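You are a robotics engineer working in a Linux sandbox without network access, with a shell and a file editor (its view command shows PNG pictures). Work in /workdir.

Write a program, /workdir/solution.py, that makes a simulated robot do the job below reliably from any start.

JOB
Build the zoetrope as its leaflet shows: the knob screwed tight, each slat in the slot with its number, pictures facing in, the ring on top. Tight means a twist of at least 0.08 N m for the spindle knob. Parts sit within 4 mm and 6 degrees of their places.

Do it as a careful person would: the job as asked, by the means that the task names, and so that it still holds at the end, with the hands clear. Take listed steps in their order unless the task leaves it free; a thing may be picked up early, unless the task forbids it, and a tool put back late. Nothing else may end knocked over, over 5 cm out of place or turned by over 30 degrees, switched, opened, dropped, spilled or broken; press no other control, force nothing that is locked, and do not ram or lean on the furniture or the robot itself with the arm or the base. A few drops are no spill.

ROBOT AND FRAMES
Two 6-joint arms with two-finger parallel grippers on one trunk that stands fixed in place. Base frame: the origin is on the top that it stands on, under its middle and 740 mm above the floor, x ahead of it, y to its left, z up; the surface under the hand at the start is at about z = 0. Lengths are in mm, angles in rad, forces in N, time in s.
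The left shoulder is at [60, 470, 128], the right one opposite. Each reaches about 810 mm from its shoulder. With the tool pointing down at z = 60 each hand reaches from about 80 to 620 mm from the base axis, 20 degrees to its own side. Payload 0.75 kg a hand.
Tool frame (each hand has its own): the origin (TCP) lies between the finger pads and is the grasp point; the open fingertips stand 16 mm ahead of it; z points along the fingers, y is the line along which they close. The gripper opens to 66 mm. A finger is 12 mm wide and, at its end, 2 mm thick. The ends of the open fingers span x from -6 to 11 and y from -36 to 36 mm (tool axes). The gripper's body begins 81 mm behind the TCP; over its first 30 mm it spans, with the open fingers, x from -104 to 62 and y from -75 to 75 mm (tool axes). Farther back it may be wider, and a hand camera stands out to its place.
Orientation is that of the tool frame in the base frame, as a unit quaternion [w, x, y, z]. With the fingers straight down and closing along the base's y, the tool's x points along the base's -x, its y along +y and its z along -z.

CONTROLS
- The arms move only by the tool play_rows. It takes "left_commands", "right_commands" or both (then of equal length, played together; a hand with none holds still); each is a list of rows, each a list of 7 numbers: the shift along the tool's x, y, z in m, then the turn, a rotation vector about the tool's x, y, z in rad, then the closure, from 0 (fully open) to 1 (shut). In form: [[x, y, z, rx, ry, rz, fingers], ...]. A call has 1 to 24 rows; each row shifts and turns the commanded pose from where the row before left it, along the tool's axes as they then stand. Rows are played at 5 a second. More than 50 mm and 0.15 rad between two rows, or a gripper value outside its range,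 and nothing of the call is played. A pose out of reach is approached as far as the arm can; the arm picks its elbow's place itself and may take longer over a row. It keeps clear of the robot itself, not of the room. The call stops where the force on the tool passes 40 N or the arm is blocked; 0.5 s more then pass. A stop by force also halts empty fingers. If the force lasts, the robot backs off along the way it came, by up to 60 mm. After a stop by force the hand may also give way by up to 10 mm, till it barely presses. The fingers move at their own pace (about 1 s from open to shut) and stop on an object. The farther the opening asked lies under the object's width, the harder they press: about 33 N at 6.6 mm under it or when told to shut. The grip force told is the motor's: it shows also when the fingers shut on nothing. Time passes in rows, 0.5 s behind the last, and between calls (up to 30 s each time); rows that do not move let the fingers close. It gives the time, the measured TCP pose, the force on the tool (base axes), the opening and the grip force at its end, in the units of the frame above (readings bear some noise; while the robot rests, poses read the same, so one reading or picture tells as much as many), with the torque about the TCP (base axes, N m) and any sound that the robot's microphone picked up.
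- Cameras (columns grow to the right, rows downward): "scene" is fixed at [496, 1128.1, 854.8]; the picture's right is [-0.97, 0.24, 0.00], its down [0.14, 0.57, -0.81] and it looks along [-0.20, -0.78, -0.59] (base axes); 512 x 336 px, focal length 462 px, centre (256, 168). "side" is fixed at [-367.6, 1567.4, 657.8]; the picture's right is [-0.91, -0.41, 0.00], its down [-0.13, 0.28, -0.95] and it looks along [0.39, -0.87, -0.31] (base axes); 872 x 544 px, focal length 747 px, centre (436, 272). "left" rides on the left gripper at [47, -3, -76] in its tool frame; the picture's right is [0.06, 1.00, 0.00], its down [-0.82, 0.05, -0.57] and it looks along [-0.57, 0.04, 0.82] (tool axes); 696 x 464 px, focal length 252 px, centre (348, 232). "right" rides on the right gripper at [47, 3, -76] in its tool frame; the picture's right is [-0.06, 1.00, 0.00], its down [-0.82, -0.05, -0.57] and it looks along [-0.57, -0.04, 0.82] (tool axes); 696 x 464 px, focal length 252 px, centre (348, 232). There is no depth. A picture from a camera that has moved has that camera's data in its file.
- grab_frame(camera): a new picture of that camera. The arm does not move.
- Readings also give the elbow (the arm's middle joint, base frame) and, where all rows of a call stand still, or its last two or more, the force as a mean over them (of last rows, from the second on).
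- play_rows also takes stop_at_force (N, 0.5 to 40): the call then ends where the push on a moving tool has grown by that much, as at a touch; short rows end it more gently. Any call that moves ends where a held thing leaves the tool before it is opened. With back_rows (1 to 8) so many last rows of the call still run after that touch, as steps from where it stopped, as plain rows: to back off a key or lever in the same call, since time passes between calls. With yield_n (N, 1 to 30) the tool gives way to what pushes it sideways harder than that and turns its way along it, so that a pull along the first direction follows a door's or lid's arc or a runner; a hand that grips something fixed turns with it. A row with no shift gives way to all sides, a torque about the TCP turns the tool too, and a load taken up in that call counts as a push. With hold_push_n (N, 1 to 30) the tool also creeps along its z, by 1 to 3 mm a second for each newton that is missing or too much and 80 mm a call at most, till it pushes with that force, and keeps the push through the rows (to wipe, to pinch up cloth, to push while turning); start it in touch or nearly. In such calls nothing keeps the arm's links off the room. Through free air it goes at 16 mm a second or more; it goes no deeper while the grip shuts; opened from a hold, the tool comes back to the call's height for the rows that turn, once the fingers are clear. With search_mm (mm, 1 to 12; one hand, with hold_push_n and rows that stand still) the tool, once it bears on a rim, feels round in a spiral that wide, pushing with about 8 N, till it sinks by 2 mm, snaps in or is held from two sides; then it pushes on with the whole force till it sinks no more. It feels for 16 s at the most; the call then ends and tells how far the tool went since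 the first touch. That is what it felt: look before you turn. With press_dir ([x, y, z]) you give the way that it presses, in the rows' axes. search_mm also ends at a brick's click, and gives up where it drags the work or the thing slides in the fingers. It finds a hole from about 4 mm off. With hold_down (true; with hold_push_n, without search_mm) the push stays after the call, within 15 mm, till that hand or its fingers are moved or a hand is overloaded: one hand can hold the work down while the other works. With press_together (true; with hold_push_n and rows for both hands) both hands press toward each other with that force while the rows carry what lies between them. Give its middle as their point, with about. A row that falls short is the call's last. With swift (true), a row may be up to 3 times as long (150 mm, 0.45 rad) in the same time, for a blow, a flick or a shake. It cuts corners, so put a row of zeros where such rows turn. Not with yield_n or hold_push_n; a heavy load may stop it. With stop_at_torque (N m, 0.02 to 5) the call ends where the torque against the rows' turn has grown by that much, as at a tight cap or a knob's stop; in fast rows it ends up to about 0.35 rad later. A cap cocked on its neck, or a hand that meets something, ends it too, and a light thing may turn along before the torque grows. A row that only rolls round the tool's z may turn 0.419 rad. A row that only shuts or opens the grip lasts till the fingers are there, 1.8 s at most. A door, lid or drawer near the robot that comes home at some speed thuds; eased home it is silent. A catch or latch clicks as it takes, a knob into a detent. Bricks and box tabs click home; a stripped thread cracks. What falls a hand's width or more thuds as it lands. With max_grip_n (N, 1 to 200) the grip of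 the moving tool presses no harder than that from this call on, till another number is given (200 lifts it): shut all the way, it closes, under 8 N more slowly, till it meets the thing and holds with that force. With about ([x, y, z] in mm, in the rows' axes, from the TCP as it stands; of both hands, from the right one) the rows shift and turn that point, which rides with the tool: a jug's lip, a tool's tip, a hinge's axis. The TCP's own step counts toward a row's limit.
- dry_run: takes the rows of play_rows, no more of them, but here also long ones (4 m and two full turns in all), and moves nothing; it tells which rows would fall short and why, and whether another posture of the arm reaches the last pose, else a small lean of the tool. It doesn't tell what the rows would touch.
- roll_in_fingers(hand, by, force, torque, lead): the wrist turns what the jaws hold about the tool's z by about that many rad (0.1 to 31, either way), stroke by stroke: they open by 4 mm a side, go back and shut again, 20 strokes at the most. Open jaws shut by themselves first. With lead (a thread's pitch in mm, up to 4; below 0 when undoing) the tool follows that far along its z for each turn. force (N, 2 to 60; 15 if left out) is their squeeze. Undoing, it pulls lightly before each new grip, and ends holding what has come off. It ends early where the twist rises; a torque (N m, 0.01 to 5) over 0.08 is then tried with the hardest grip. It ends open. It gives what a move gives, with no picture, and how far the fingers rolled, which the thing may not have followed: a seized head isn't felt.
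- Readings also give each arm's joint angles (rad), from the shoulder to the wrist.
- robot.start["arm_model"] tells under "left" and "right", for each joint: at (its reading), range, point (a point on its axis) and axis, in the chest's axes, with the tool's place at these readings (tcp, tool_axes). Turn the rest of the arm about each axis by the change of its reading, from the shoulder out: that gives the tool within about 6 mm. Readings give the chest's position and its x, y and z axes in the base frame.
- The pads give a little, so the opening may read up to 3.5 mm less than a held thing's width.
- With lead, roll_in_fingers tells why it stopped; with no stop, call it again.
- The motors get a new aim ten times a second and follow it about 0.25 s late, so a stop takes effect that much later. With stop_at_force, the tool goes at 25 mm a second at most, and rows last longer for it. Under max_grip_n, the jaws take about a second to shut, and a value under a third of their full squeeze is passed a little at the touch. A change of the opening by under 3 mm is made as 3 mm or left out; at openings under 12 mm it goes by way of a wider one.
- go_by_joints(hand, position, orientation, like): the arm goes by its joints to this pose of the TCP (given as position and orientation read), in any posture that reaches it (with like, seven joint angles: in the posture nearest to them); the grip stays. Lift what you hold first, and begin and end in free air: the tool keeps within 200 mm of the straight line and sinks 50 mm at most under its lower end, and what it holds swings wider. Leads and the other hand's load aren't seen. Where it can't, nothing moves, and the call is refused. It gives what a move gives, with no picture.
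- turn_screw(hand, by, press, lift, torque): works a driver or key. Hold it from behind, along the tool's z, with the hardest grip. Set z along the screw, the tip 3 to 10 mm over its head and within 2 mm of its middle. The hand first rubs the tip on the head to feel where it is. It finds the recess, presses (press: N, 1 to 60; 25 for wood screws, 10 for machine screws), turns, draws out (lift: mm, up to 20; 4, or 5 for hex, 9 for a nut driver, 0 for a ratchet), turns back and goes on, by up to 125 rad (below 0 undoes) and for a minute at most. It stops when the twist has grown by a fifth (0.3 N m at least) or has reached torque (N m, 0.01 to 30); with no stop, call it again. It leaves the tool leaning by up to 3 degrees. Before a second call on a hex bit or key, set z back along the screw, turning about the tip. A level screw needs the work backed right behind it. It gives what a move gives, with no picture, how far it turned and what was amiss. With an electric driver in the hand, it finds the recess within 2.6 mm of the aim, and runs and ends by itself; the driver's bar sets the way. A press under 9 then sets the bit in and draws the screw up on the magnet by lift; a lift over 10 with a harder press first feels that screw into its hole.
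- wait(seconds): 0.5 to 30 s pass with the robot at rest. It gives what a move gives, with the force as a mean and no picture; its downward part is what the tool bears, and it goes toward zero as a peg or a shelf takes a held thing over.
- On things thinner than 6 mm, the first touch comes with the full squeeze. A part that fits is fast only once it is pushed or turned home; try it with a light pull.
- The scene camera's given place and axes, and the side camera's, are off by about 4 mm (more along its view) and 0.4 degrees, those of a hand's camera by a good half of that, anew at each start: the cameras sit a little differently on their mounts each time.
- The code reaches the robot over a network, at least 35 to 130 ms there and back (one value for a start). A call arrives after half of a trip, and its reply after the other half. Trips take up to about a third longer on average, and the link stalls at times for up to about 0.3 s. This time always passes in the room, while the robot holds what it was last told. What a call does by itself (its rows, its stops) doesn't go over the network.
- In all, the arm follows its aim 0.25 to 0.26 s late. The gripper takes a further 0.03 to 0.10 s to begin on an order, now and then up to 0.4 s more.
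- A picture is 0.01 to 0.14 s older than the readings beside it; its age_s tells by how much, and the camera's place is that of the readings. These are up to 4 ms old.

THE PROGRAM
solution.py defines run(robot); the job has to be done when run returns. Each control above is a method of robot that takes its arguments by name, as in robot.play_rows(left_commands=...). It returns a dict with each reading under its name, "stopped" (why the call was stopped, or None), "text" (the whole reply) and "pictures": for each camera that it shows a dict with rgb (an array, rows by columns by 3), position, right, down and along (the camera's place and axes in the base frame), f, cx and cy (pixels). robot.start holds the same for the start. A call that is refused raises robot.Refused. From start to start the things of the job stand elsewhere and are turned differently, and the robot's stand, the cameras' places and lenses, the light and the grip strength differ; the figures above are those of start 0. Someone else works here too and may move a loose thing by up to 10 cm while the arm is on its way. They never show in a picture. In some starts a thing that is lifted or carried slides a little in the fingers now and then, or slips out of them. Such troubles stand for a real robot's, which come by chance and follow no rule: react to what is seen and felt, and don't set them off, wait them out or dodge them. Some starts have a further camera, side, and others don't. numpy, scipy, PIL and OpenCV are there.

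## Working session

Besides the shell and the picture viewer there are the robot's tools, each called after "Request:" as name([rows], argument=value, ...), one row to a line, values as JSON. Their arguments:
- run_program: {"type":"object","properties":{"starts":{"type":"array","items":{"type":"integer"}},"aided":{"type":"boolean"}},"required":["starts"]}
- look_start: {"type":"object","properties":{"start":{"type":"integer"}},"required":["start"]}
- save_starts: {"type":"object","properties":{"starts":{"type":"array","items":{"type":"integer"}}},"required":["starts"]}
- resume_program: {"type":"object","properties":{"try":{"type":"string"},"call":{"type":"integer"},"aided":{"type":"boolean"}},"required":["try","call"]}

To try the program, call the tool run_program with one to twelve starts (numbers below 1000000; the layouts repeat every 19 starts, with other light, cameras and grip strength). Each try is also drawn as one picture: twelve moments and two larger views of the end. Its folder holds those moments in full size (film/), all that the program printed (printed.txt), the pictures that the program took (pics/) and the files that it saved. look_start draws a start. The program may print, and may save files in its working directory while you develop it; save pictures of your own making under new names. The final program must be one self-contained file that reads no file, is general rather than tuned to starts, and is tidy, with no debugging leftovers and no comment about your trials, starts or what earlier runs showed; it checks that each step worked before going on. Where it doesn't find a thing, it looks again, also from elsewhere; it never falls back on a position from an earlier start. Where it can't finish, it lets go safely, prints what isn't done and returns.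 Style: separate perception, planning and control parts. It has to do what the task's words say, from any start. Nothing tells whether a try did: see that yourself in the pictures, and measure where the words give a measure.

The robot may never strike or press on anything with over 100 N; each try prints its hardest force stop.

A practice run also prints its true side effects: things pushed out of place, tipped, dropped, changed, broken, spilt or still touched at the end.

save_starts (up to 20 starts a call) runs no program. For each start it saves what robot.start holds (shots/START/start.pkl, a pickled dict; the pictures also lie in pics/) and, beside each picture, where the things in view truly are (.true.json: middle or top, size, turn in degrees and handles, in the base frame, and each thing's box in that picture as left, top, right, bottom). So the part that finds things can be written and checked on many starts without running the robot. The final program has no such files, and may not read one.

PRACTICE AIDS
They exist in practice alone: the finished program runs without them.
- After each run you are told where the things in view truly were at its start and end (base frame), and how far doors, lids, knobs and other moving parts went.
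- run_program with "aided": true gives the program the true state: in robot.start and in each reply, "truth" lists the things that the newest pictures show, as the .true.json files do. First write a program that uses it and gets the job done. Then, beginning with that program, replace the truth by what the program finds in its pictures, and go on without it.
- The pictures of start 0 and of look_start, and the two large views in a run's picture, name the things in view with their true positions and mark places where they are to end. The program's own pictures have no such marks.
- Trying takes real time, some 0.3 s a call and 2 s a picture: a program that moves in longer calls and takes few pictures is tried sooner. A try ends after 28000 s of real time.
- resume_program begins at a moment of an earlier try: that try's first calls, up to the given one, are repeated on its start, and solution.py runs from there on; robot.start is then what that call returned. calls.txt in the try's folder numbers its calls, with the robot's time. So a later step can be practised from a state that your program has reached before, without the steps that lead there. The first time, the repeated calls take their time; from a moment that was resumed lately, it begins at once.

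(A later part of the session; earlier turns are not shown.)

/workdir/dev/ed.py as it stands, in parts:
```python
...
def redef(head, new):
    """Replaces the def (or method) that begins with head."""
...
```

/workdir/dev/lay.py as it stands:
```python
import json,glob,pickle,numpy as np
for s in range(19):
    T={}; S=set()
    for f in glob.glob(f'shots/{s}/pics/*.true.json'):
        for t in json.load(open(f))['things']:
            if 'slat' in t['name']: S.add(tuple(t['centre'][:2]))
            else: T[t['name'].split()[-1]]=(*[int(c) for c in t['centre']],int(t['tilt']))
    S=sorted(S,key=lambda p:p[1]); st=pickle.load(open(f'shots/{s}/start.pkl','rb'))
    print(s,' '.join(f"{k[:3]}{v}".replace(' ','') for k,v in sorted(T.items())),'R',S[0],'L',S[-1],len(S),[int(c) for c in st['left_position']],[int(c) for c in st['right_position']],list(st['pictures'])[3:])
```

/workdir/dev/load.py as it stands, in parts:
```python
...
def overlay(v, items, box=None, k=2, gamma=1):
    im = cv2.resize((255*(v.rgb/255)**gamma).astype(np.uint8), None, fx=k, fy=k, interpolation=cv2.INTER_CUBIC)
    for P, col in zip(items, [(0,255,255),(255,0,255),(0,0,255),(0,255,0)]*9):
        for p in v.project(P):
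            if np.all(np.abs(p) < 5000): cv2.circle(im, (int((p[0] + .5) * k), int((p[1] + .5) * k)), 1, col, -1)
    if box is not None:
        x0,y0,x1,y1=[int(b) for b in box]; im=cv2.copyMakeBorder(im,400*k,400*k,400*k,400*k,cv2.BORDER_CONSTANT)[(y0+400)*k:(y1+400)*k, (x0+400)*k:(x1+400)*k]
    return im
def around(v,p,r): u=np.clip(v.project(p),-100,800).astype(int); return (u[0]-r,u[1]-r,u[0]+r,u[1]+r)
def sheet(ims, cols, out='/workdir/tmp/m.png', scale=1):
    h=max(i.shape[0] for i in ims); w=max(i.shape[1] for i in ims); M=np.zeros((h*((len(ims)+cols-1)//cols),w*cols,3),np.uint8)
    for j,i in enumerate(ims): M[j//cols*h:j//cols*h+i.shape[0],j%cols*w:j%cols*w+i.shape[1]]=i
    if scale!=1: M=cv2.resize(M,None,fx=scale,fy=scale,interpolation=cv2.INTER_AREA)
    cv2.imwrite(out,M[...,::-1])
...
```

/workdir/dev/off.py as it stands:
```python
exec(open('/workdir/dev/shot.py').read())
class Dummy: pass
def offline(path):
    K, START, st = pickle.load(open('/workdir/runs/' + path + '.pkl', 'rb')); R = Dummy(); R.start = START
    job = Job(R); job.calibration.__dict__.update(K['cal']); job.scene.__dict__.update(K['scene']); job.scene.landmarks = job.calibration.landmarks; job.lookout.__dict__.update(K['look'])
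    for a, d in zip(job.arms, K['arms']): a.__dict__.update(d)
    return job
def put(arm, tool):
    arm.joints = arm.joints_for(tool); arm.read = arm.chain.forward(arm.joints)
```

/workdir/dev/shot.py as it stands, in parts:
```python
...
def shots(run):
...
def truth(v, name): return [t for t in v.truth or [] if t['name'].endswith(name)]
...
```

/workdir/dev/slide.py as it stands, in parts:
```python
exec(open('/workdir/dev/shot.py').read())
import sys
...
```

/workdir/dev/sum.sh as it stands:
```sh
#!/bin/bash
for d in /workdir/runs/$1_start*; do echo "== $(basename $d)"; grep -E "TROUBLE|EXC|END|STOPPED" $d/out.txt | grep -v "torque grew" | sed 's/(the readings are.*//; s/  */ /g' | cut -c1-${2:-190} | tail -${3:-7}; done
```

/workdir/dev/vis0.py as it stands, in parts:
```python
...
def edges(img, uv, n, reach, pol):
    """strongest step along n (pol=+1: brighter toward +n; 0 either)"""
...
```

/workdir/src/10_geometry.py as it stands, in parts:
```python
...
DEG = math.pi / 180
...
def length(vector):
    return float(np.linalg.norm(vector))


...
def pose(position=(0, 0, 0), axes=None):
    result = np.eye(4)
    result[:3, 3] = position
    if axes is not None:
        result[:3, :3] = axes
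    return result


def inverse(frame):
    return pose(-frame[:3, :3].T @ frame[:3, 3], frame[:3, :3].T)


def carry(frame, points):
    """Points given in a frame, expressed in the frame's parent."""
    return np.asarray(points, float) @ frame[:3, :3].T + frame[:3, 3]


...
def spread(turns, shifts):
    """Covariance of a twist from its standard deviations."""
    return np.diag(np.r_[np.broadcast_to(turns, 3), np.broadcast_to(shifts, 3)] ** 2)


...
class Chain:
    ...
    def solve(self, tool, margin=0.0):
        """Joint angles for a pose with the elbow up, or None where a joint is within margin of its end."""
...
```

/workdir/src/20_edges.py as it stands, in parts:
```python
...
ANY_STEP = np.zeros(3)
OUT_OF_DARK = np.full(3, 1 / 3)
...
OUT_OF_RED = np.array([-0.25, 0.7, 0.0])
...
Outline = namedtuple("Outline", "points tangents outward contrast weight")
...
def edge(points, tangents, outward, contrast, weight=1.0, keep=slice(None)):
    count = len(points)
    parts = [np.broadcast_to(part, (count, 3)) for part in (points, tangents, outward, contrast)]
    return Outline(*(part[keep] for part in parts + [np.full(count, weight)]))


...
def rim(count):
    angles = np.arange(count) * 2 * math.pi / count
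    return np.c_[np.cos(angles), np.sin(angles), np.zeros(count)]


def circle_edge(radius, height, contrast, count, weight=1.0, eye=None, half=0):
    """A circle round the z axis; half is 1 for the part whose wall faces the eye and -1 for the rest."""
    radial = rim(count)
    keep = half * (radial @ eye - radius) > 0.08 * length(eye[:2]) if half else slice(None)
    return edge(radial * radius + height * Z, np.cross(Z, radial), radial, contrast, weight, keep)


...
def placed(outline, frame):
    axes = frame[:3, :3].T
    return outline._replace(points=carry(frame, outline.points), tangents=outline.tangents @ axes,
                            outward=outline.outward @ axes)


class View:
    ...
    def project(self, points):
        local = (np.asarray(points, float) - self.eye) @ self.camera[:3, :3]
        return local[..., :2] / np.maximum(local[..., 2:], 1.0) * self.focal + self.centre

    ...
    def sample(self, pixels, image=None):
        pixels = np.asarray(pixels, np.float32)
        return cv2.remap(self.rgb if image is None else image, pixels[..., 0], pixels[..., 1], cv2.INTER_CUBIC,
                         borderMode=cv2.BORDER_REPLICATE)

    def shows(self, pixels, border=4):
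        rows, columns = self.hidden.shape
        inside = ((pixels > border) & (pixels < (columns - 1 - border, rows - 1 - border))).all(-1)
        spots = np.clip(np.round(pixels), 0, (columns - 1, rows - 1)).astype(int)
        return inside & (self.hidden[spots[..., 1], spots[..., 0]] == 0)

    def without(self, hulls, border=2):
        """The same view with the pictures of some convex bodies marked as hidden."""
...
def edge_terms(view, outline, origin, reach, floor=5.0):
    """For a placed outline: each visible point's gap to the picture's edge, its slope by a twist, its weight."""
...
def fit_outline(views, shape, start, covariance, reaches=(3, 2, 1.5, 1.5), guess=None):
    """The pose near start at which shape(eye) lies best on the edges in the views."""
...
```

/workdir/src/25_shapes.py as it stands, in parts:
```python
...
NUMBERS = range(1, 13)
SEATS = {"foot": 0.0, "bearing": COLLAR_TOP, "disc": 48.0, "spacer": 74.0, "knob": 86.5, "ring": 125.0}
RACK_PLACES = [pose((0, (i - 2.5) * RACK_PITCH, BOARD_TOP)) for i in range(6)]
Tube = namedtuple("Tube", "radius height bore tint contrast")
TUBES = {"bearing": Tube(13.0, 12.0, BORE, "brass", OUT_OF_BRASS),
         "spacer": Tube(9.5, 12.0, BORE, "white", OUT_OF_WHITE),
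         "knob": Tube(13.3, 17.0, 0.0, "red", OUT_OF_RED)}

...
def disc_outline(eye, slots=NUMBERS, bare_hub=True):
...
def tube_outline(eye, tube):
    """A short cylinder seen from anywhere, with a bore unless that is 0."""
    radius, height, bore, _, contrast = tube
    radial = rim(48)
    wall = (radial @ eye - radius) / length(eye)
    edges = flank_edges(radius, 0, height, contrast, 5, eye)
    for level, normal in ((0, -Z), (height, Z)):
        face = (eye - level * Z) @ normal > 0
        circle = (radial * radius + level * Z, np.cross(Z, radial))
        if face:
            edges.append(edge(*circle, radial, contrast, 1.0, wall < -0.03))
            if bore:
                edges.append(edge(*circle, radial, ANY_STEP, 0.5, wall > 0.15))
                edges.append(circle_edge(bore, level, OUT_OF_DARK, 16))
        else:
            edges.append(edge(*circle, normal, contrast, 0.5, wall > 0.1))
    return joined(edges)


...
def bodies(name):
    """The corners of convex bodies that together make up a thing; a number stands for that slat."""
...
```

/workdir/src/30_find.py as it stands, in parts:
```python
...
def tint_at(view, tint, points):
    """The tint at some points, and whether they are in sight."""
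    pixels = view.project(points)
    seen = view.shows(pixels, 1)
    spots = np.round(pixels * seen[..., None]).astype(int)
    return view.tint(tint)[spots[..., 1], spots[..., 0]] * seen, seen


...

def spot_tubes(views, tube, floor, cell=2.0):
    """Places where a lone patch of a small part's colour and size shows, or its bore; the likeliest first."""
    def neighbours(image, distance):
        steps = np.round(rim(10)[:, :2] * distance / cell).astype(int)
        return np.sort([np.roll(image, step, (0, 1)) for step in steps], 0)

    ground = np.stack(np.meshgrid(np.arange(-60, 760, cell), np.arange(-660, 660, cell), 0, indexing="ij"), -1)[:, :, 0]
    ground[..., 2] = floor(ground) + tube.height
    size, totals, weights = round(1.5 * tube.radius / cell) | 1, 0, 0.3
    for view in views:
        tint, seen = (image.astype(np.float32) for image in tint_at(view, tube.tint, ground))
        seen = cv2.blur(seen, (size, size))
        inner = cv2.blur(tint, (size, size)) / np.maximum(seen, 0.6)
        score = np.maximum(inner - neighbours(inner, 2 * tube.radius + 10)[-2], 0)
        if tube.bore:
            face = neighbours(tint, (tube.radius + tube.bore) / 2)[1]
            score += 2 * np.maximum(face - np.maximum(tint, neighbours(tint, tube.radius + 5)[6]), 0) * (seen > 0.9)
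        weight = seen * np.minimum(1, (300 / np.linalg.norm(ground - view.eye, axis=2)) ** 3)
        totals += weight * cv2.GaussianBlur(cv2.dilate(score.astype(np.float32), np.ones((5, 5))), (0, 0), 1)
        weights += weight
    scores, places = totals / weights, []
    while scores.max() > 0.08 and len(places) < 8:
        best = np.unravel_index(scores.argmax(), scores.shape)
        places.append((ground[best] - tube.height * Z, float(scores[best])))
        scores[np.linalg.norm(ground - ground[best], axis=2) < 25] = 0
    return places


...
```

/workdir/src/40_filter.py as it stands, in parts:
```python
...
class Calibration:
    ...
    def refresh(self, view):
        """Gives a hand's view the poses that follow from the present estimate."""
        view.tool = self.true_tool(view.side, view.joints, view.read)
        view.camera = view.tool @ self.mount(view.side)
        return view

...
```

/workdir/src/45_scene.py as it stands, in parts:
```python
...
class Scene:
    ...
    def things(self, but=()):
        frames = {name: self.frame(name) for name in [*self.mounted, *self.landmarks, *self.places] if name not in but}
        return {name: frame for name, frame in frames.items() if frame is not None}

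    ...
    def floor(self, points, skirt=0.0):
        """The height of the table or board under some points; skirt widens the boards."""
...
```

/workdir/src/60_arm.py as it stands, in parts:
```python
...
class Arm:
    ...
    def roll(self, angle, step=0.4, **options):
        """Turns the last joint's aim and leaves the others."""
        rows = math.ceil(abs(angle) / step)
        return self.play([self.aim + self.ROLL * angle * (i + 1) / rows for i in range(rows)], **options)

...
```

View /workdir/tmp/m.png

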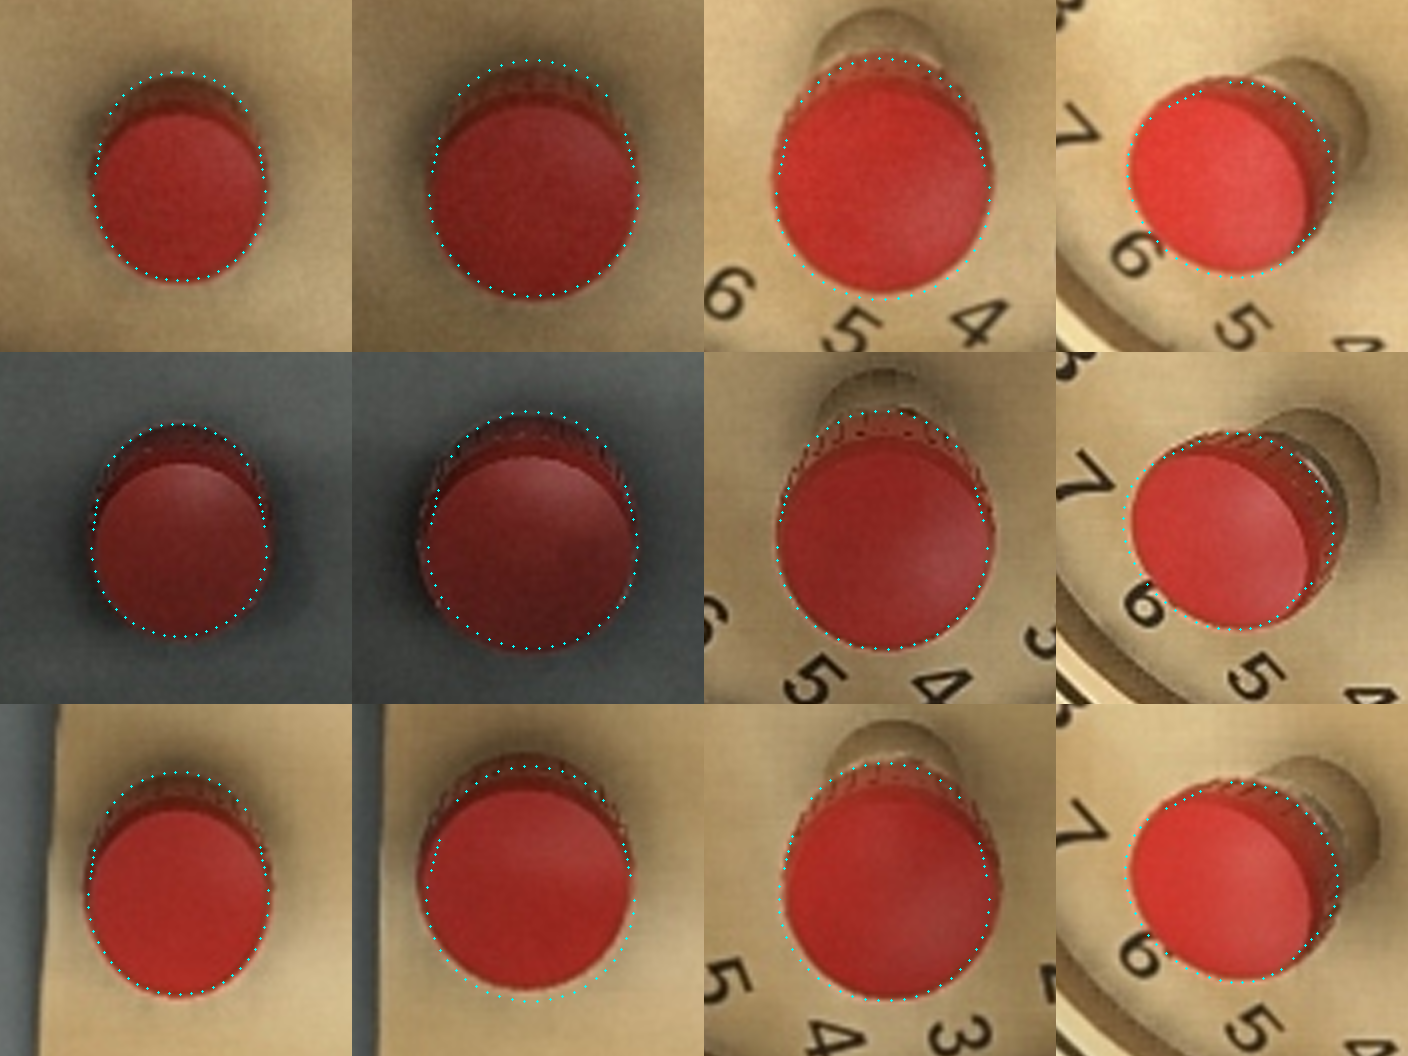

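```bash
cd /workdir && cat > tmp/a.py <<'E'
exec(open('dev/shot.py').read())
import re
rows={'far':[], 'near':[], 'skirt':[]}
for run in ('023_start43','023_start46','023_start50','023_start49','023_start52','023_start56'):
    txt=open('runs/'+run+'/out.txt').read(); g=shots(run)
    for i in re.findall(r'sight v(\d+) disc -> True',txt):
        v=g(int(i))
        if 'knob' not in v.mounted or v.load or 'ring' in v.mounted: continue
        D=v.things['disc']; slots=[n for n in NUMBERS if n not in v.mounted]
        hid=[carry(f,b) for n,f in v.things.items() if n in NUMBERS and n in v.mounted for b in bodies(n)]
        vv=v.without(hid,3)
        f=fit_outline([vv.without([carry(v.things['knob'],bodies('knob')[0])],3)],lambda e:disc_outline(e,slots,False),D,spread(np.array([.2,.2,3])*DEG,(1.5,1.5,.3)))
        if f.share<.8 or f.count<80: continue
        F=pose(f.pose[:3,3]+(SEATS['knob']-48)*Z); eye=carry(inverse(F),v.eye)
        for key,r,h,c,half in (('far',13,16.5,OUT_OF_RED,-1),('near',13,16.5,np.array([-1.,0,0]),1),('skirt',13.7,0,OUT_OF_RED,1)):
            o=placed(circle_edge(r,h,c,48,1,eye,half),F); k=vv.shows(vv.project(o.points)); o=Outline(*(p[k] for p in o))
            if len(o.points)<5: continue
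            gaps,sl,w=edge_terms(vv,o,F[:3,3],3)
            rows[key]+=list(np.c_[gaps,(sl[:,3:]*o.outward).sum(1),sl[:,5],w])
for k,R in rows.items():
    R=np.array(R); x=np.zeros(2)
    for it in range(20):
        w=R[:,3]/(1+((R[:,0]-R[:,1:3]@x)/0.7)**2); x=np.linalg.solve(R[:,1:3].T@(R[:,1:3]*w[:,None]),R[:,1:3].T@(w*R[:,0]))
    print(k,len(R),'dr,dh',x,'good',(np.abs(R[:,0]-R[:,1:3]@x)<.8).mean(), 'w',R[:,3].mean())
R=np.array(rows['far']+rows['near']); x=np.zeros(2)
for it in range(20):
    w=R[:,3]/(1+((R[:,0]-R[:,1:3]@x)/0.7)**2); x=np.linalg.solve(R[:,1:3].T@(R[:,1:3]*w[:,None]),R[:,1:3].T@(w*R[:,0]))
print('top',x)
E
python tmp/a.py
```

```text
far 3067 dr,dh [ 0.26 -1.79] good 0.5960221715030974 w 0.8430099405960965
near 2421 dr,dh [ 0.   -1.41] good 0.7100371747211895 w 0.7546331173228312
skirt 2418 dr,dh [0.08 0.87] good 0.5748552522746071 w 0.7498938310116751
top [ 0.06 -1.31]
```

```bash
cd /workdir && python - <<'E'
exec(open('dev/shot.py').read())
import re
for run in sorted(glob.glob('runs/023_start*'))+sorted(glob.glob('runs/022_start*')):
    if not os.path.exists(run+'/shots.pkl'): continue
    g=shots(os.path.basename(run)); last={}; out=[]; held=set()
    for i,d in g.all.items():
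        for t in d['truth'] or []:
            n=t['name'].split()[-1]
            if n=='slat': continue
            c=np.array(t['centre'])
            if n in last and length((c-last[n][1])[:2])>8 and n not in held and n not in d['mounted'][1:] and d['load']!=n: out.append((n,last[n][0],i,(c-last[n][1]).tolist()))
            last[n]=(i,c)
            if d['load']: held.add(d['load'])
    print(run[5:],out)
E
sed -n 58,90p runs/023_start51/out.txt | cut -c1-200
```

```text
023_start40 [('foot', 30, 31, [-93.0, -36.0, 0.0])]
023_start41 [('foot', 30, 31, [-10.0, -36.0, 0.0])]
023_start43 [('foot', 30, 31, [-35.0, -74.0, 0.0])]
023_start45 [('foot', 30, 31, [-56.0, -27.0, 0.0])]
023_start46 [('foot', 30, 31, [12.0, -34.0, 0.0])]
023_start49 [('foot', 20, 21, [-67.0, 54.0, 0.0]), ('foot', 33, 34, [89.0, -104.0, 0.0])]
023_start50 [('foot', 31, 32, [-86.0, -45.0, 0.0])]
023_start51 [('foot', 30, 31, [-70.0, -42.0, 0.0])]
023_start52 [('foot', 30, 31, [0.0, -60.0, 0.0]), ('bearing', 33, 34, [234.0, 50.0, 9.0]), ('spacer', 47, 48, [227.0, -64.0, 9.0])]
023_start53 [('foot', 31, 32, [-88.0, -8.0, 0.0])]
023_start55 [('foot', 38, 39, [-102.0, -10.0, 0.0])]
023_start56 [('foot', 30, 31, [-133.0, -13.0, 0.0])]
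022_start0 [('foot', 30, 31, [-6.0, -29.0, 0.0])]
022_start1 [('foot', 30, 31, [-86.0, -23.0, 0.0])]
022_start10 [('foot', 30, 31, [-127.0, -39.0, 0.0])]
022_start16 [('foot', 30, 31, [-31.0, -26.0, 0.0])]
022_start4 [('foot', 30, 31, [-126.0, -47.0, 0.0])]
022_start5 []
  63   104   recognise v29 bearing -> True est [241.2 528.2  14.9] ^0.1>0 true [241.0, 526.0, 15.0] ^0>-160.0
  63   104  KEPT bearing
  63   104  bring_foot_near 
  63   104   choose_grip foot -> (L,[ 1.8 -3.  70. ]^180.0>120,29.74) tool [307.1  88.2  70. ]^0.0>-60
  66   112   sight v30 foot -> True fit(0.88,127) d[-0.   0.   0.   0.1 -0.3 -0.4] m5 est [305.2  91.4  47.5] ^0.0>0 true [307.0, 90.0, 47.0] ^0>-74.0
  66   112   refit v30 foot -> True fit(0.88,127) d[-0.   0.   0.   0.1 -0.3 -0.4] est [305.2  91.4  47.5] ^0.0>0 true [307.0, 90.0, 47.0] ^0>-74.0
  70   116   close_on L -> True gap 7.6 off [-0.1  0.   0.1 -0.3 -0.1 -1.1]
  80   129   study L foot
  83   132    sight v31 foot -> True fit(0.92,151) d[ 0.   0.   0.  -0.2  0.1  0. ] m1 est [235.4  49.3  47.5] ^0.0>0 true [237.0, 48.0, 47.0] ^0>-73.0
  85   134    sight v32 foot -> True fit(0.88,117) d[-0.  -0.   0.  -0.  -0.3  0.1] m0 est [235.3  49.2  47.5] ^0.0>0 true [237.0, 48.0, 47.0] ^0>-73.0
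  85   134  slip_on bearing
  85   134   pick bearing
  85   134    choose_grip bearing -> (L,[ 3.4  0.9 17.5]^180.0>-165,48.00) tool [244.5 529.1  26.4]^0.1>15
  88   140    refit v33 bearing -> True fit(0.87,68) d[ 0.   0.  -0.  -0.3  0.1 -0.1] est [240.9 528.3  14.8] ^0.1>-0 true [241.0, 526.0, 15.0] ^0>-160.0
  93   146    close_on L -> True gap 24.9 off [ 0.3 -0.4 -0.   0.4  0.8  0.6]
  97   154   check_load L -> v34 fit(0.84,52) d[ 1.2  0.7  0.   0.1 -0.2  0.6] est [236.5  49.6 111.8] ^1.8>-75 true [238.0, 49.0, 112.0] ^0>125.0
  97   154   confirm_base L v34
  97   154    sight v34 foot -> True fit(0.96,108) d[ 0.   0.  -0.  -0.2  0.1 -0.1] m1 est [235.2  49.3  47.5] ^0.0>0 true [237.0, 48.0, 47.0] ^0>-73.0
  99   157   lower 14.5 went 11.2 [-0.3 -0.1 88.4] gap 23.2
 103   164   check_seat L bearing
 104   164    sight v35 foot -> True fit(0.99,125) d[ 0.   0.   0.  -0.2 -0.  -0.1] m1 est [235.1  49.2  47.5] ^0.0>0 true [237.0, 48.0, 47.0] ^0>-73.0
 104   164    offset_from_seat v35 bearing -> [ 0.  -0.   0.  -0.4 -0.9 -0.3] fit(0.64,47) d[ 0.1 -0.   0.  -0.4 -0.9 -0.3] est [234.7  48.3  41.7] ^0.1>0 true [237.0, 47.0, 42.0] ^0>141.0
 104   164  KEPT disc
 104   164  bring_foot_near 
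 104   164  slip_on disc
 104   164   pick disc
 104   164    choose_grip disc -> (L,[ 3.4  0.9 28. ]^180.0>-165,45.70) tool [286.3 323.2  37.8]^0.1>17
 107   169    sight v36 disc -> True fit(0.99,324) d[ 0.  -0.1  0.  -0.1 -0.4  0.2] m3 est [283.1 322.2  22.8] ^0.1>2 true [284.0, 320.0, 22.0] ^0>-88.0
 107   169    refit v36 disc -> True fit(0.99,324) d[ 0.  -0.1  0.  -0.1 -0.4  0.2] est [283.1 322.2  22.8] ^0.1>2 true [284.0, 320.0, 22.0] ^0>-88.0
 111   174    close_on L -> True gap 22.4 off [-0.3 -0.1 -0.1 -0.7 -1.   0.2]
 115   183   check_load L -> v37 fit(0.71,166) d[-0.3  0.  -0.3 -0.3 -0.7  0.2] est [234.1  47.  121. ] ^0.3>-120 true [235.0, 46.0, 120.0] ^0>142.0
 115   183   confirm_base L None
 117   187    sight v38 foot -> True fit(0.94,101) d[ 0.  -0.  -0.  -0.1  0.8  0.2] m2 est [234.9  49.3  47.5] ^0.0>0 true [237.0, 48.0, 47.0] ^0>-73.0
```

```bash
cd /workdir && python dev/lay.py; grep -E "candidates|fit_tube|recognise|find|TROUBLE|refit|choose_grip|close_on" runs/023_start53/out.txt | cut -c1-230 | head -50
```

```text
0 bea(360,229,15,0) dis(153,249,22,7) foo(236,46,47,0) spa(376,77,6,0) R (400.0, -380.0) L (411.0, 474.0) 12 [381, 377, 245] [349, -50, 246] ['side']
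1 bea(268,428,15,0) dis(274,234,22,0) foo(325,26,47,0) spa(459,216,15,0) R (497.0, -395.0) L (485.0, 463.0) 12 [286, 207, 301] [286, -35, 265] ['side']
2 bea(198,327,6,0) dis(228,208,21,6) foo(324,34,47,0) spa(208,412,9,90) R (499.0, -416.0) L (475.0, 480.0) 12 [325, 263, 281] [340, -90, 243] ['side']
3 bea(500,504,6,0) dis(137,232,20,5) foo(240,34,47,0) spa(227,457,15,0) R (403.0, -415.0) L (411.0, 474.0) 12 [309, 282, 316] [341, -87, 243] ['side']
4 bea(215,426,6,0) dis(255,282,22,0) foo(352,42,47,0) spa(290,400,15,0) R (480.0, -412.0) L (507.0, 480.0) 12 [275, 221, 325] [286, -40, 283] ['side']
5 bea(254,453,15,0) dis(311,319,22,0) foo(266,95,47,0) spa(113,248,6,0) R (430.0, -360.0) L (461.0, 524.0) 12 [300, 290, 270] [287, -27, 243] ['side']
6 bea(337,438,15,0) dis(227,248,21,6) foo(318,49,47,0) spa(242,394,15,0) R (511.0, -406.0) L (500.0, 464.0) 12 [345, 235, 245] [344, -77, 243] ['side']
7 bea(292,445,15,0) dis(330,267,22,0) foo(336,25,47,0) spa(205,411,9,90) R (511.0, -406.0) L (477.0, 474.0) 12 [402, 324, 244] [349, -45, 243] ['side']
8 bea(512,482,6,0) dis(246,247,22,0) foo(216,34,47,0) spa(319,112,6,0) R (400.0, -422.0) L (398.0, 451.0) 12 [361, 305, 271] [287, -21, 242] ['side']
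9 boa(396,339,11,0) dis(249,420,21,6) foo(350,39,47,0) kno(409,-301,18,0) rin(320,-173,17,0) spa(701,278,6,0) R (501.0, -284.0) L (511.0, 474.0) 10 [338, 244, 245] [340, -94, 243] ['side']
10 bea(268,149,6,0) dis(271,302,22,0) foo(356,34,47,0) spa(314,183,15,0) R (502.0, -389.0) L (511.0, 474.0) 12 [278, 218, 319] [347, -60, 243] ['side']
11 bea(313,499,15,0) dis(261,269,22,0) foo(215,48,47,0) spa(27,148,6,0) R (377.0, -416.0) L (411.0, 474.0) 12 [340, 242, 245] [350, -50, 243] ['side']
12 bea(411,476,15,0) dis(225,301,22,6) foo(317,60,47,0) spa(246,423,15,0) R (499.0, -368.0) L (488.0, 451.0) 12 [411, 368, 244] [287, -25, 243] ['side']
13 bea(241,526,15,0) dis(284,321,22,0) foo(307,90,47,0) spa(163,242,9,90) R (451.0, -333.0) L (427.0, 530.0) 12 [360, 369, 245] [395, -470, 203] ['side']
14 bea(123,290,6,0) dis(261,269,22,0) foo(237,59,47,0) spa(109,345,6,0) R (398.0, -418.0) L (411.0, 474.0) 12 [292, 300, 331] [350, -48, 243] ['side']
15 bea(428,229,15,0) dis(242,399,22,0) foo(314,6,47,0) spa(632,456,6,0) R (501.0, -411.0) L (491.0, 460.0) 12 [307, 174, 244] [348, -58, 243] ['side']
16 bea(222,68,6,0) dis(237,285,22,0) foo(324,32,47,0) spa(284,416,15,0) R (494.0, -405.0) L (485.0, 480.0) 12 [301, 183, 244] [285, -49, 285] ['side']
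17 bea(360,519,6,0) dis(265,235,22,0) foo(335,10,47,0) spa(191,411,6,0) R (490.0, -413.0) L (511.0, 474.0) 12 [304, 178, 245] [342, -88, 244] ['side']
18 bea(472,192,15,0) dis(244,388,21,6) foo(360,9,47,0) spa(388,130,6,0) R (487.0, -393.0) L (506.0, 479.0) 12 [282, 213, 295] [345, -71, 243] ['side']
  44    67   candidates  -> ([ 343. -224.    9.])
  44    67   candidates  -> ([436. 232.   9.],[418. 250.   9.],[458. 244.   9.],[456. 216.   9.])
  44    67   candidates  -> ([618. 444.   0.],[622. 344.   0.],[640. 404.   0.],[654. 488.   0.],[514. 378.   9.])
  44    67   candidates  -> ([ 288. -372.    9.],[ 276. -394.    9.],[ 300. -350.    9.])
  54    88  find ring
  56    90   candidates  -> ([ 344. -220.    9.])
  56    90   recognise v26 ring -> True est [ 338.  -221.8   18.9] ^0.3>-0 
  56    90  find knob
  58    92   candidates  -> ([ 290. -372.    9.],[ 278. -394.    9.])
  58    92   fit_tube v27 -> (0.61,[ 290.4 -372.6    9. ]^0.1>0)
  58    92   recognise v27 knob -> True est [ 290.3 -372.6   17.5] ^0.1>0 
  58    92  find spacer
  61    98   candidates  -> ([664. 342.   0.],[624. 344.   0.],[756. 526.   0.],[616. 442.   0.],[636. 388.   0.])
  61    98   fit_tube v28 -> (0.20,[666.2 342.6   9.4]^90.0>164)
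  61    98   fit_tube v28 -> (0.25,[629.7 334.4   9.5]^90.0>117)
  61    98   recognise v28 spacer -> False 
  63   101   candidates  -> ([564. 224.   0.],[758. 488.   0.],[624. 346.   0.],[692. 330.   0.],[562. 198.   0.])
  63   101   fit_tube v29 -> (0.60,[559.  227.5   9.5]^86.9>1)
  63   101   recognise v29 spacer -> True est [565.  227.6   9.8] ^86.9>1 true [632.0, 456.0, 6.0] ^0>-130.0
  63   101  find bearing
  65   105   candidates  -> ([434. 234.   9.],[454. 218.   9.],[480. 424.   9.])
  65   105   fit_tube v30 -> (0.75,[436.  233.    8.8]^0.1>-0)
  65   105   recognise v30 bearing -> True est [436.  233.1  14.8] ^0.1>-0 true [428.0, 229.0, 15.0] ^0>-141.0
  65   105   choose_grip foot -> (L,[ 1.8 -3.  70. ]^180.0>120,29.74) tool [325.3   4.5  70. ]^0.0>-60
  68   112   refit v31 foot -> True fit(0.86,129) d[-0.   0.1  0.  -0.2  0.3 -0.4] est [323.    7.7  47.5] ^0.0>-0 true [314.0, 6.0, 47.0] ^0>-117.0
  74   118   close_on L -> True gap 7.7 off [-0.3  0.4  0.3  0.6 -1.1 -1.3]
  89   139    choose_grip bearing -> (L,[ 3.4 -0.9 17.5]^180.0>165,48.00) tool [439.4 232.2  26.3]^0.1>-15
  92   144    refit v34 bearing -> True fit(0.83,62) d[ 0.  -0.   0.  -1.  -0.5 -0.8] est [435.  232.6  14. ] ^0.1>-0 true [428.0, 229.0, 15.0] ^0>-141.0
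  98   150    close_on L -> True gap 24.6 off [-0.1 -0.2 -0.  -0.1 -1.1  1.8]
 113   187    choose_grip disc -> (L,[-1.8  3.  28. ]^180.0>-60,45.70) tool [248.9 398.6  37.8]^0.6>-57
 116   193    refit v37 disc -> True fit(0.89,288) d[ 0.2  0.1  0.  -0.1  0.1  0.3] est [247.1 401.4  22.7] ^0.4>-177 true [242.0, 399.0, 22.0] ^0>92.0
 122   199    close_on L -> True gap 22.7 off [ 0.1 -0.4 -0.   0.5 -0.1 -0.2]
 140   234    TROUBLE choose_grip no hand can take the spacer
 140   234    TROUBLE choose_grip no hand can take the spacer
 140   234    TROUBLE choose_grip no hand can take the spacer
 140   234  EXC Trouble('no hand can take the spacer') [('build', 2296), ('attempt', 2286), ('mount', 2410), ('mount', 2281), ('slip_on', 2028), ('pick_upright', 1978), ('pick', 1937), ('take_hold', 1918), ('choose_grip', 1270)]
```

```bash
cd /workdir && python - <<'E'
exec(open('dev/shot.py').read())
g=shots('023_start53'); ims=[]
for i in (28,29):
    v=g(i); ims.append(overlay(v,[np.array([[640,459,12.]]),np.array([[565,227.6,9.8]])],k=1))
for i in (28,29):
    v=g(i); ims.append(overlay(v,[np.array([[640,459,12.]])],around(v,np.array([640,459,12.]),58),k=4))
sheet(ims,2)
E
```

```text
(no output)
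```

View /workdir/tmp/m.png

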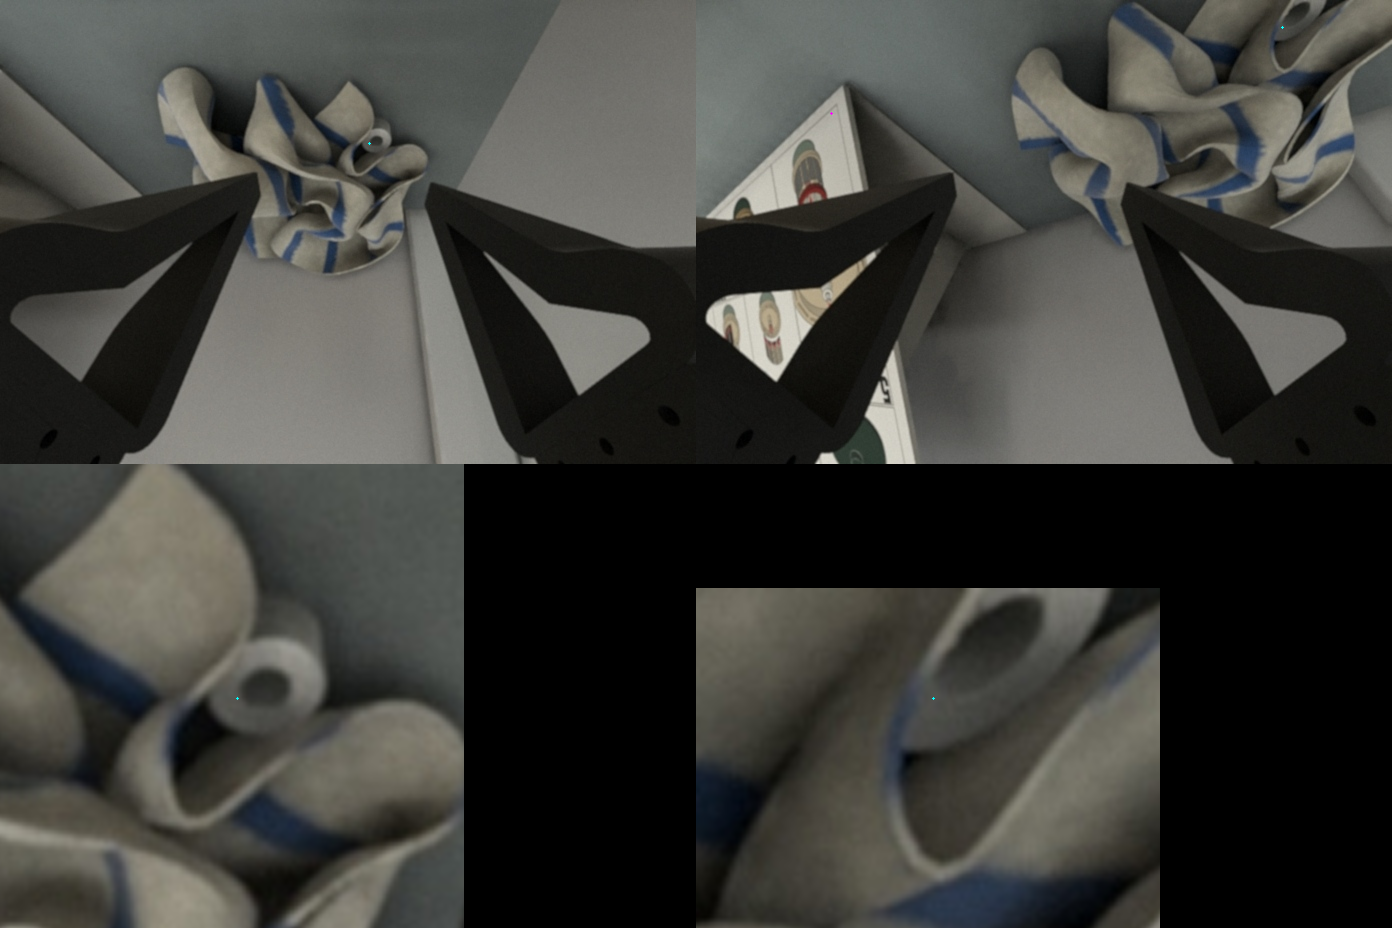

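```bash
cd /workdir && python - <<'E'
import sys; sys.path.insert(0,'dev'); from ed import *
sub('"knob": Tube(13.3, 17.0, 0.0, "red", OUT_OF_RED)','"knob": Tube(13.1, 15.8, 0.0, "red", OUT_OF_RED)')
sub('"knob": 86.5','"knob": 86.0')
sub('''            if bore:
                edges.append(edge(*circle, radial, ANY_STEP, 0.5, wall > 0.15))
                edges.append(circle_edge(bore, level, OUT_OF_DARK, 16))
''','''            edges.append(edge(*circle, radial, ANY_STEP, 0.5, wall > 0.15))
            if bore:
                edges.append(circle_edge(bore, level, OUT_OF_DARK, 16))
''')
redef('def spot_tubes(','''
def roundness(image, radii):
    """For each point of a colour image, how well its edges run round that point at all these radii (in pixels)."""
    slopes = cv2.Sobel(image, -1, 1, 0) + 1j * cv2.Sobel(image, -1, 0, 1)
    field = (slopes ** 2).sum(2) / ((np.abs(slopes) ** 2).sum(2) + 40 ** 2)
    steps, scores = np.arange(-int(max(radii)) - 1, int(max(radii)) + 2), []
    offsets = steps + 1j * steps[:, None]
    for radius in radii:
        band = np.maximum(0, 1 - np.abs(np.abs(offsets) - radius))
        kernel = band / band.sum() * np.exp(2j * np.angle(offsets))
        scores.append(cv2.filter2D(field.real, -1, kernel.real) + cv2.filter2D(field.imag, -1, kernel.imag))
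    return np.maximum(np.min(scores, 0), 0)


def spot_tubes(views, tube, floor, cell=1.5):
    """Places where a lone patch of a small part's colour and size shows, or its round top; the likeliest first."""
    ground = np.stack(np.meshgrid(np.arange(-60, 760, cell), np.arange(-660, 660, cell), 0, indexing="ij"), -1)[:, :, 0]
    ground[..., 2] = floor(ground) + tube.height
    size, totals, weights = round(1.5 * tube.radius / cell) | 1, 0, 0.3
    for view in views:
        tint, seen = (image.astype(np.float32) for image in tint_at(view, tube.tint, ground))
        seen = cv2.blur(seen, (size, size))
        inner = cv2.blur(tint, (size, size)) / np.maximum(seen, 0.6)
        round_it = [np.roll(inner, step, (0, 1)) for step in np.round(rim(10)[:, :2] * (2 * tube.radius + 10) / cell).astype(int)]
        score = np.maximum(inner - np.sort(round_it, 0)[-2], 0)
        if tube.bore:
            circles = roundness(view.sample(view.project(ground)), (tube.radius / cell, tube.bore / cell))
            score += 2 * np.maximum(circles - 0.25, 0) * np.minimum(1, inner / 0.1) * (seen > 0.9)
        weight = seen * np.minimum(1, (300 / np.linalg.norm(ground - view.eye, axis=2)) ** 3)
        totals += weight * cv2.GaussianBlur(cv2.dilate(score.astype(np.float32), np.ones((5, 5))), (0, 0), 1)
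        weights += weight
    scores, places = totals / weights, []
    while scores.max() > 0.08 and len(places) < 8:
        best = np.unravel_index(scores.argmax(), scores.shape)
        places.append((ground[best] - tube.height * Z, float(scores[best])))
        scores[np.linalg.norm(ground - ground[best], axis=2) < 22] = 0
    return places
''')
E
cat > tmp/a.py <<'E'
exec(open('dev/off.py').read())
import re,time,sys
for run in (sorted(glob.glob('runs/023_start*'))+sorted(glob.glob('runs/022_start*')))[int(sys.argv[1])::2]:
    r=os.path.basename(run)
    if not os.path.exists(run+'/shots.pkl') or not os.path.exists(run+'/k_bearing.pkl'): continue
    job=offline(r+'/k_bearing'); g=shots(r); txt=open(run+'/out.txt').read(); sc=job.scene
    ids=[int(i) for i in dict.fromkeys(re.findall(r'sight v(\d+) disc',txt.split('find ring')[0]))]
    sv=[i for i in ids if i<=6 or 13<=i<=18]
    out=[]
    for n in ('bearing','spacer'):
        tr=[t for i in range(1,30) for t in truth(g(i),n)][:1]
        if not tr: out.append(n+' unseen'); continue
        c=np.array(tr[0]['centre'])
        hulls=sc.hulls(but=['bearing','spacer']) + [carry(sc.places['leaflet'],bodies('leaflet')[0]+s) for s in ((-12,12,0),(-12,-12,0))]
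        def rank(vs):
            t=time.time(); P=spot_tubes([job.calibration.refresh(v).without(hulls,3) for v in vs],TUBES[n],sc.floor)
            k=[j for j,(p,s) in enumerate(P) if length((p-c)[:2])<16]
            return '%s/%d %.2f other %.2f'%(k[0] if k else 'X',len(P),P[k[0]][1] if k else 0,max([s for j,(p,s) in enumerate(P) if length((p-c)[:2])>30]+[0]))
        out.append(f"{n[:3]} {rank([g(i) for i in sv])} | "+rank([g(int(re.findall(r'recognise v(\d+) '+n,txt)[0]))]))
    print(r,' ;; '.join(out),flush=True)
E
(python tmp/a.py 0 > tmp/o0 & python tmp/a.py 1 > tmp/o1; wait); cat tmp/o0 tmp/o1
```

```text
023_start40 bea 0/6 1.41 other 0.12 | 0/6 1.69 other 0.26 ;; spa 0/8 0.39 other 0.21 | 0/8 0.48 other 0.46
023_start43 bea 0/8 1.54 other 0.15 | 0/8 1.55 other 0.24 ;; spa 0/8 0.99 other 0.23 | 0/1 1.18 other 0.00
023_start46 bea 0/7 1.56 other 0.18 | 0/5 1.63 other 0.00 ;; spa 0/6 1.32 other 0.18 | 0/3 1.27 other 0.19
023_start50 bea 0/8 0.95 other 0.15 | 0/8 1.38 other 0.18 ;; spa 0/8 1.38 other 0.27 | 0/8 1.49 other 0.20
023_start52 bea 0/8 1.58 other 0.28 | 0/5 1.74 other 0.00 ;; spa 0/8 1.00 other 0.21 | 0/1 1.39 other 0.00
023_start55 bea 0/5 1.37 other 0.13 | 0/6 1.69 other 0.09 ;; spa 0/8 1.30 other 0.19 | 0/8 1.34 other 0.23
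022_start0 bea 0/8 1.59 other 0.18 | 0/7 1.34 other 0.14 ;; spa 0/8 1.34 other 0.23 | 0/2 1.23 other 0.10
022_start10 bea 0/8 1.59 other 0.16 | 0/8 1.61 other 0.23 ;; spa 0/8 1.30 other 0.23 | 0/4 0.96 other 0.22
022_start4 bea 0/8 1.64 other 0.12 | 0/8 1.72 other 0.19 ;; spa 0/8 1.60 other 0.21 | 0/8 1.61 other 0.22
023_start41 bea 0/8 1.58 other 0.16 | 0/5 1.65 other 0.00 ;; spa 0/7 1.47 other 0.17 | 0/8 1.48 other 0.19
023_start45 bea 0/8 1.54 other 0.10 | 0/8 1.58 other 0.25 ;; spa 0/7 0.34 other 0.18 | 0/8 0.48 other 0.28
023_start49 bea 0/8 1.10 other 0.17 | 0/8 1.28 other 0.21 ;; spa 0/8 0.85 other 0.16 | 0/3 1.29 other 0.13
023_start51 bea 0/4 1.26 other 0.08 | 0/7 1.59 other 0.16 ;; spa 0/8 0.29 other 0.22 | 0/1 0.35 other 0.00
023_start53 bea 0/8 1.44 other 0.17 | 0/8 1.48 other 0.13 ;; spa 0/8 0.35 other 0.24 | 0/8 0.69 other 0.35
023_start56 bea 0/8 1.39 other 0.11 | 0/5 1.43 other 0.13 ;; spa 0/8 1.38 other 0.22 | 0/3 1.33 other 0.14
022_start1 bea 0/8 1.57 other 0.11 | 0/8 1.72 other 0.18 ;; spa 0/8 1.77 other 0.22 | 0/8 1.53 other 0.30
022_start16 bea 0/8 1.64 other 0.15 | 0/6 1.64 other 0.14 ;; spa 0/8 1.55 other 0.23 | 0/8 1.50 other 0.25
```

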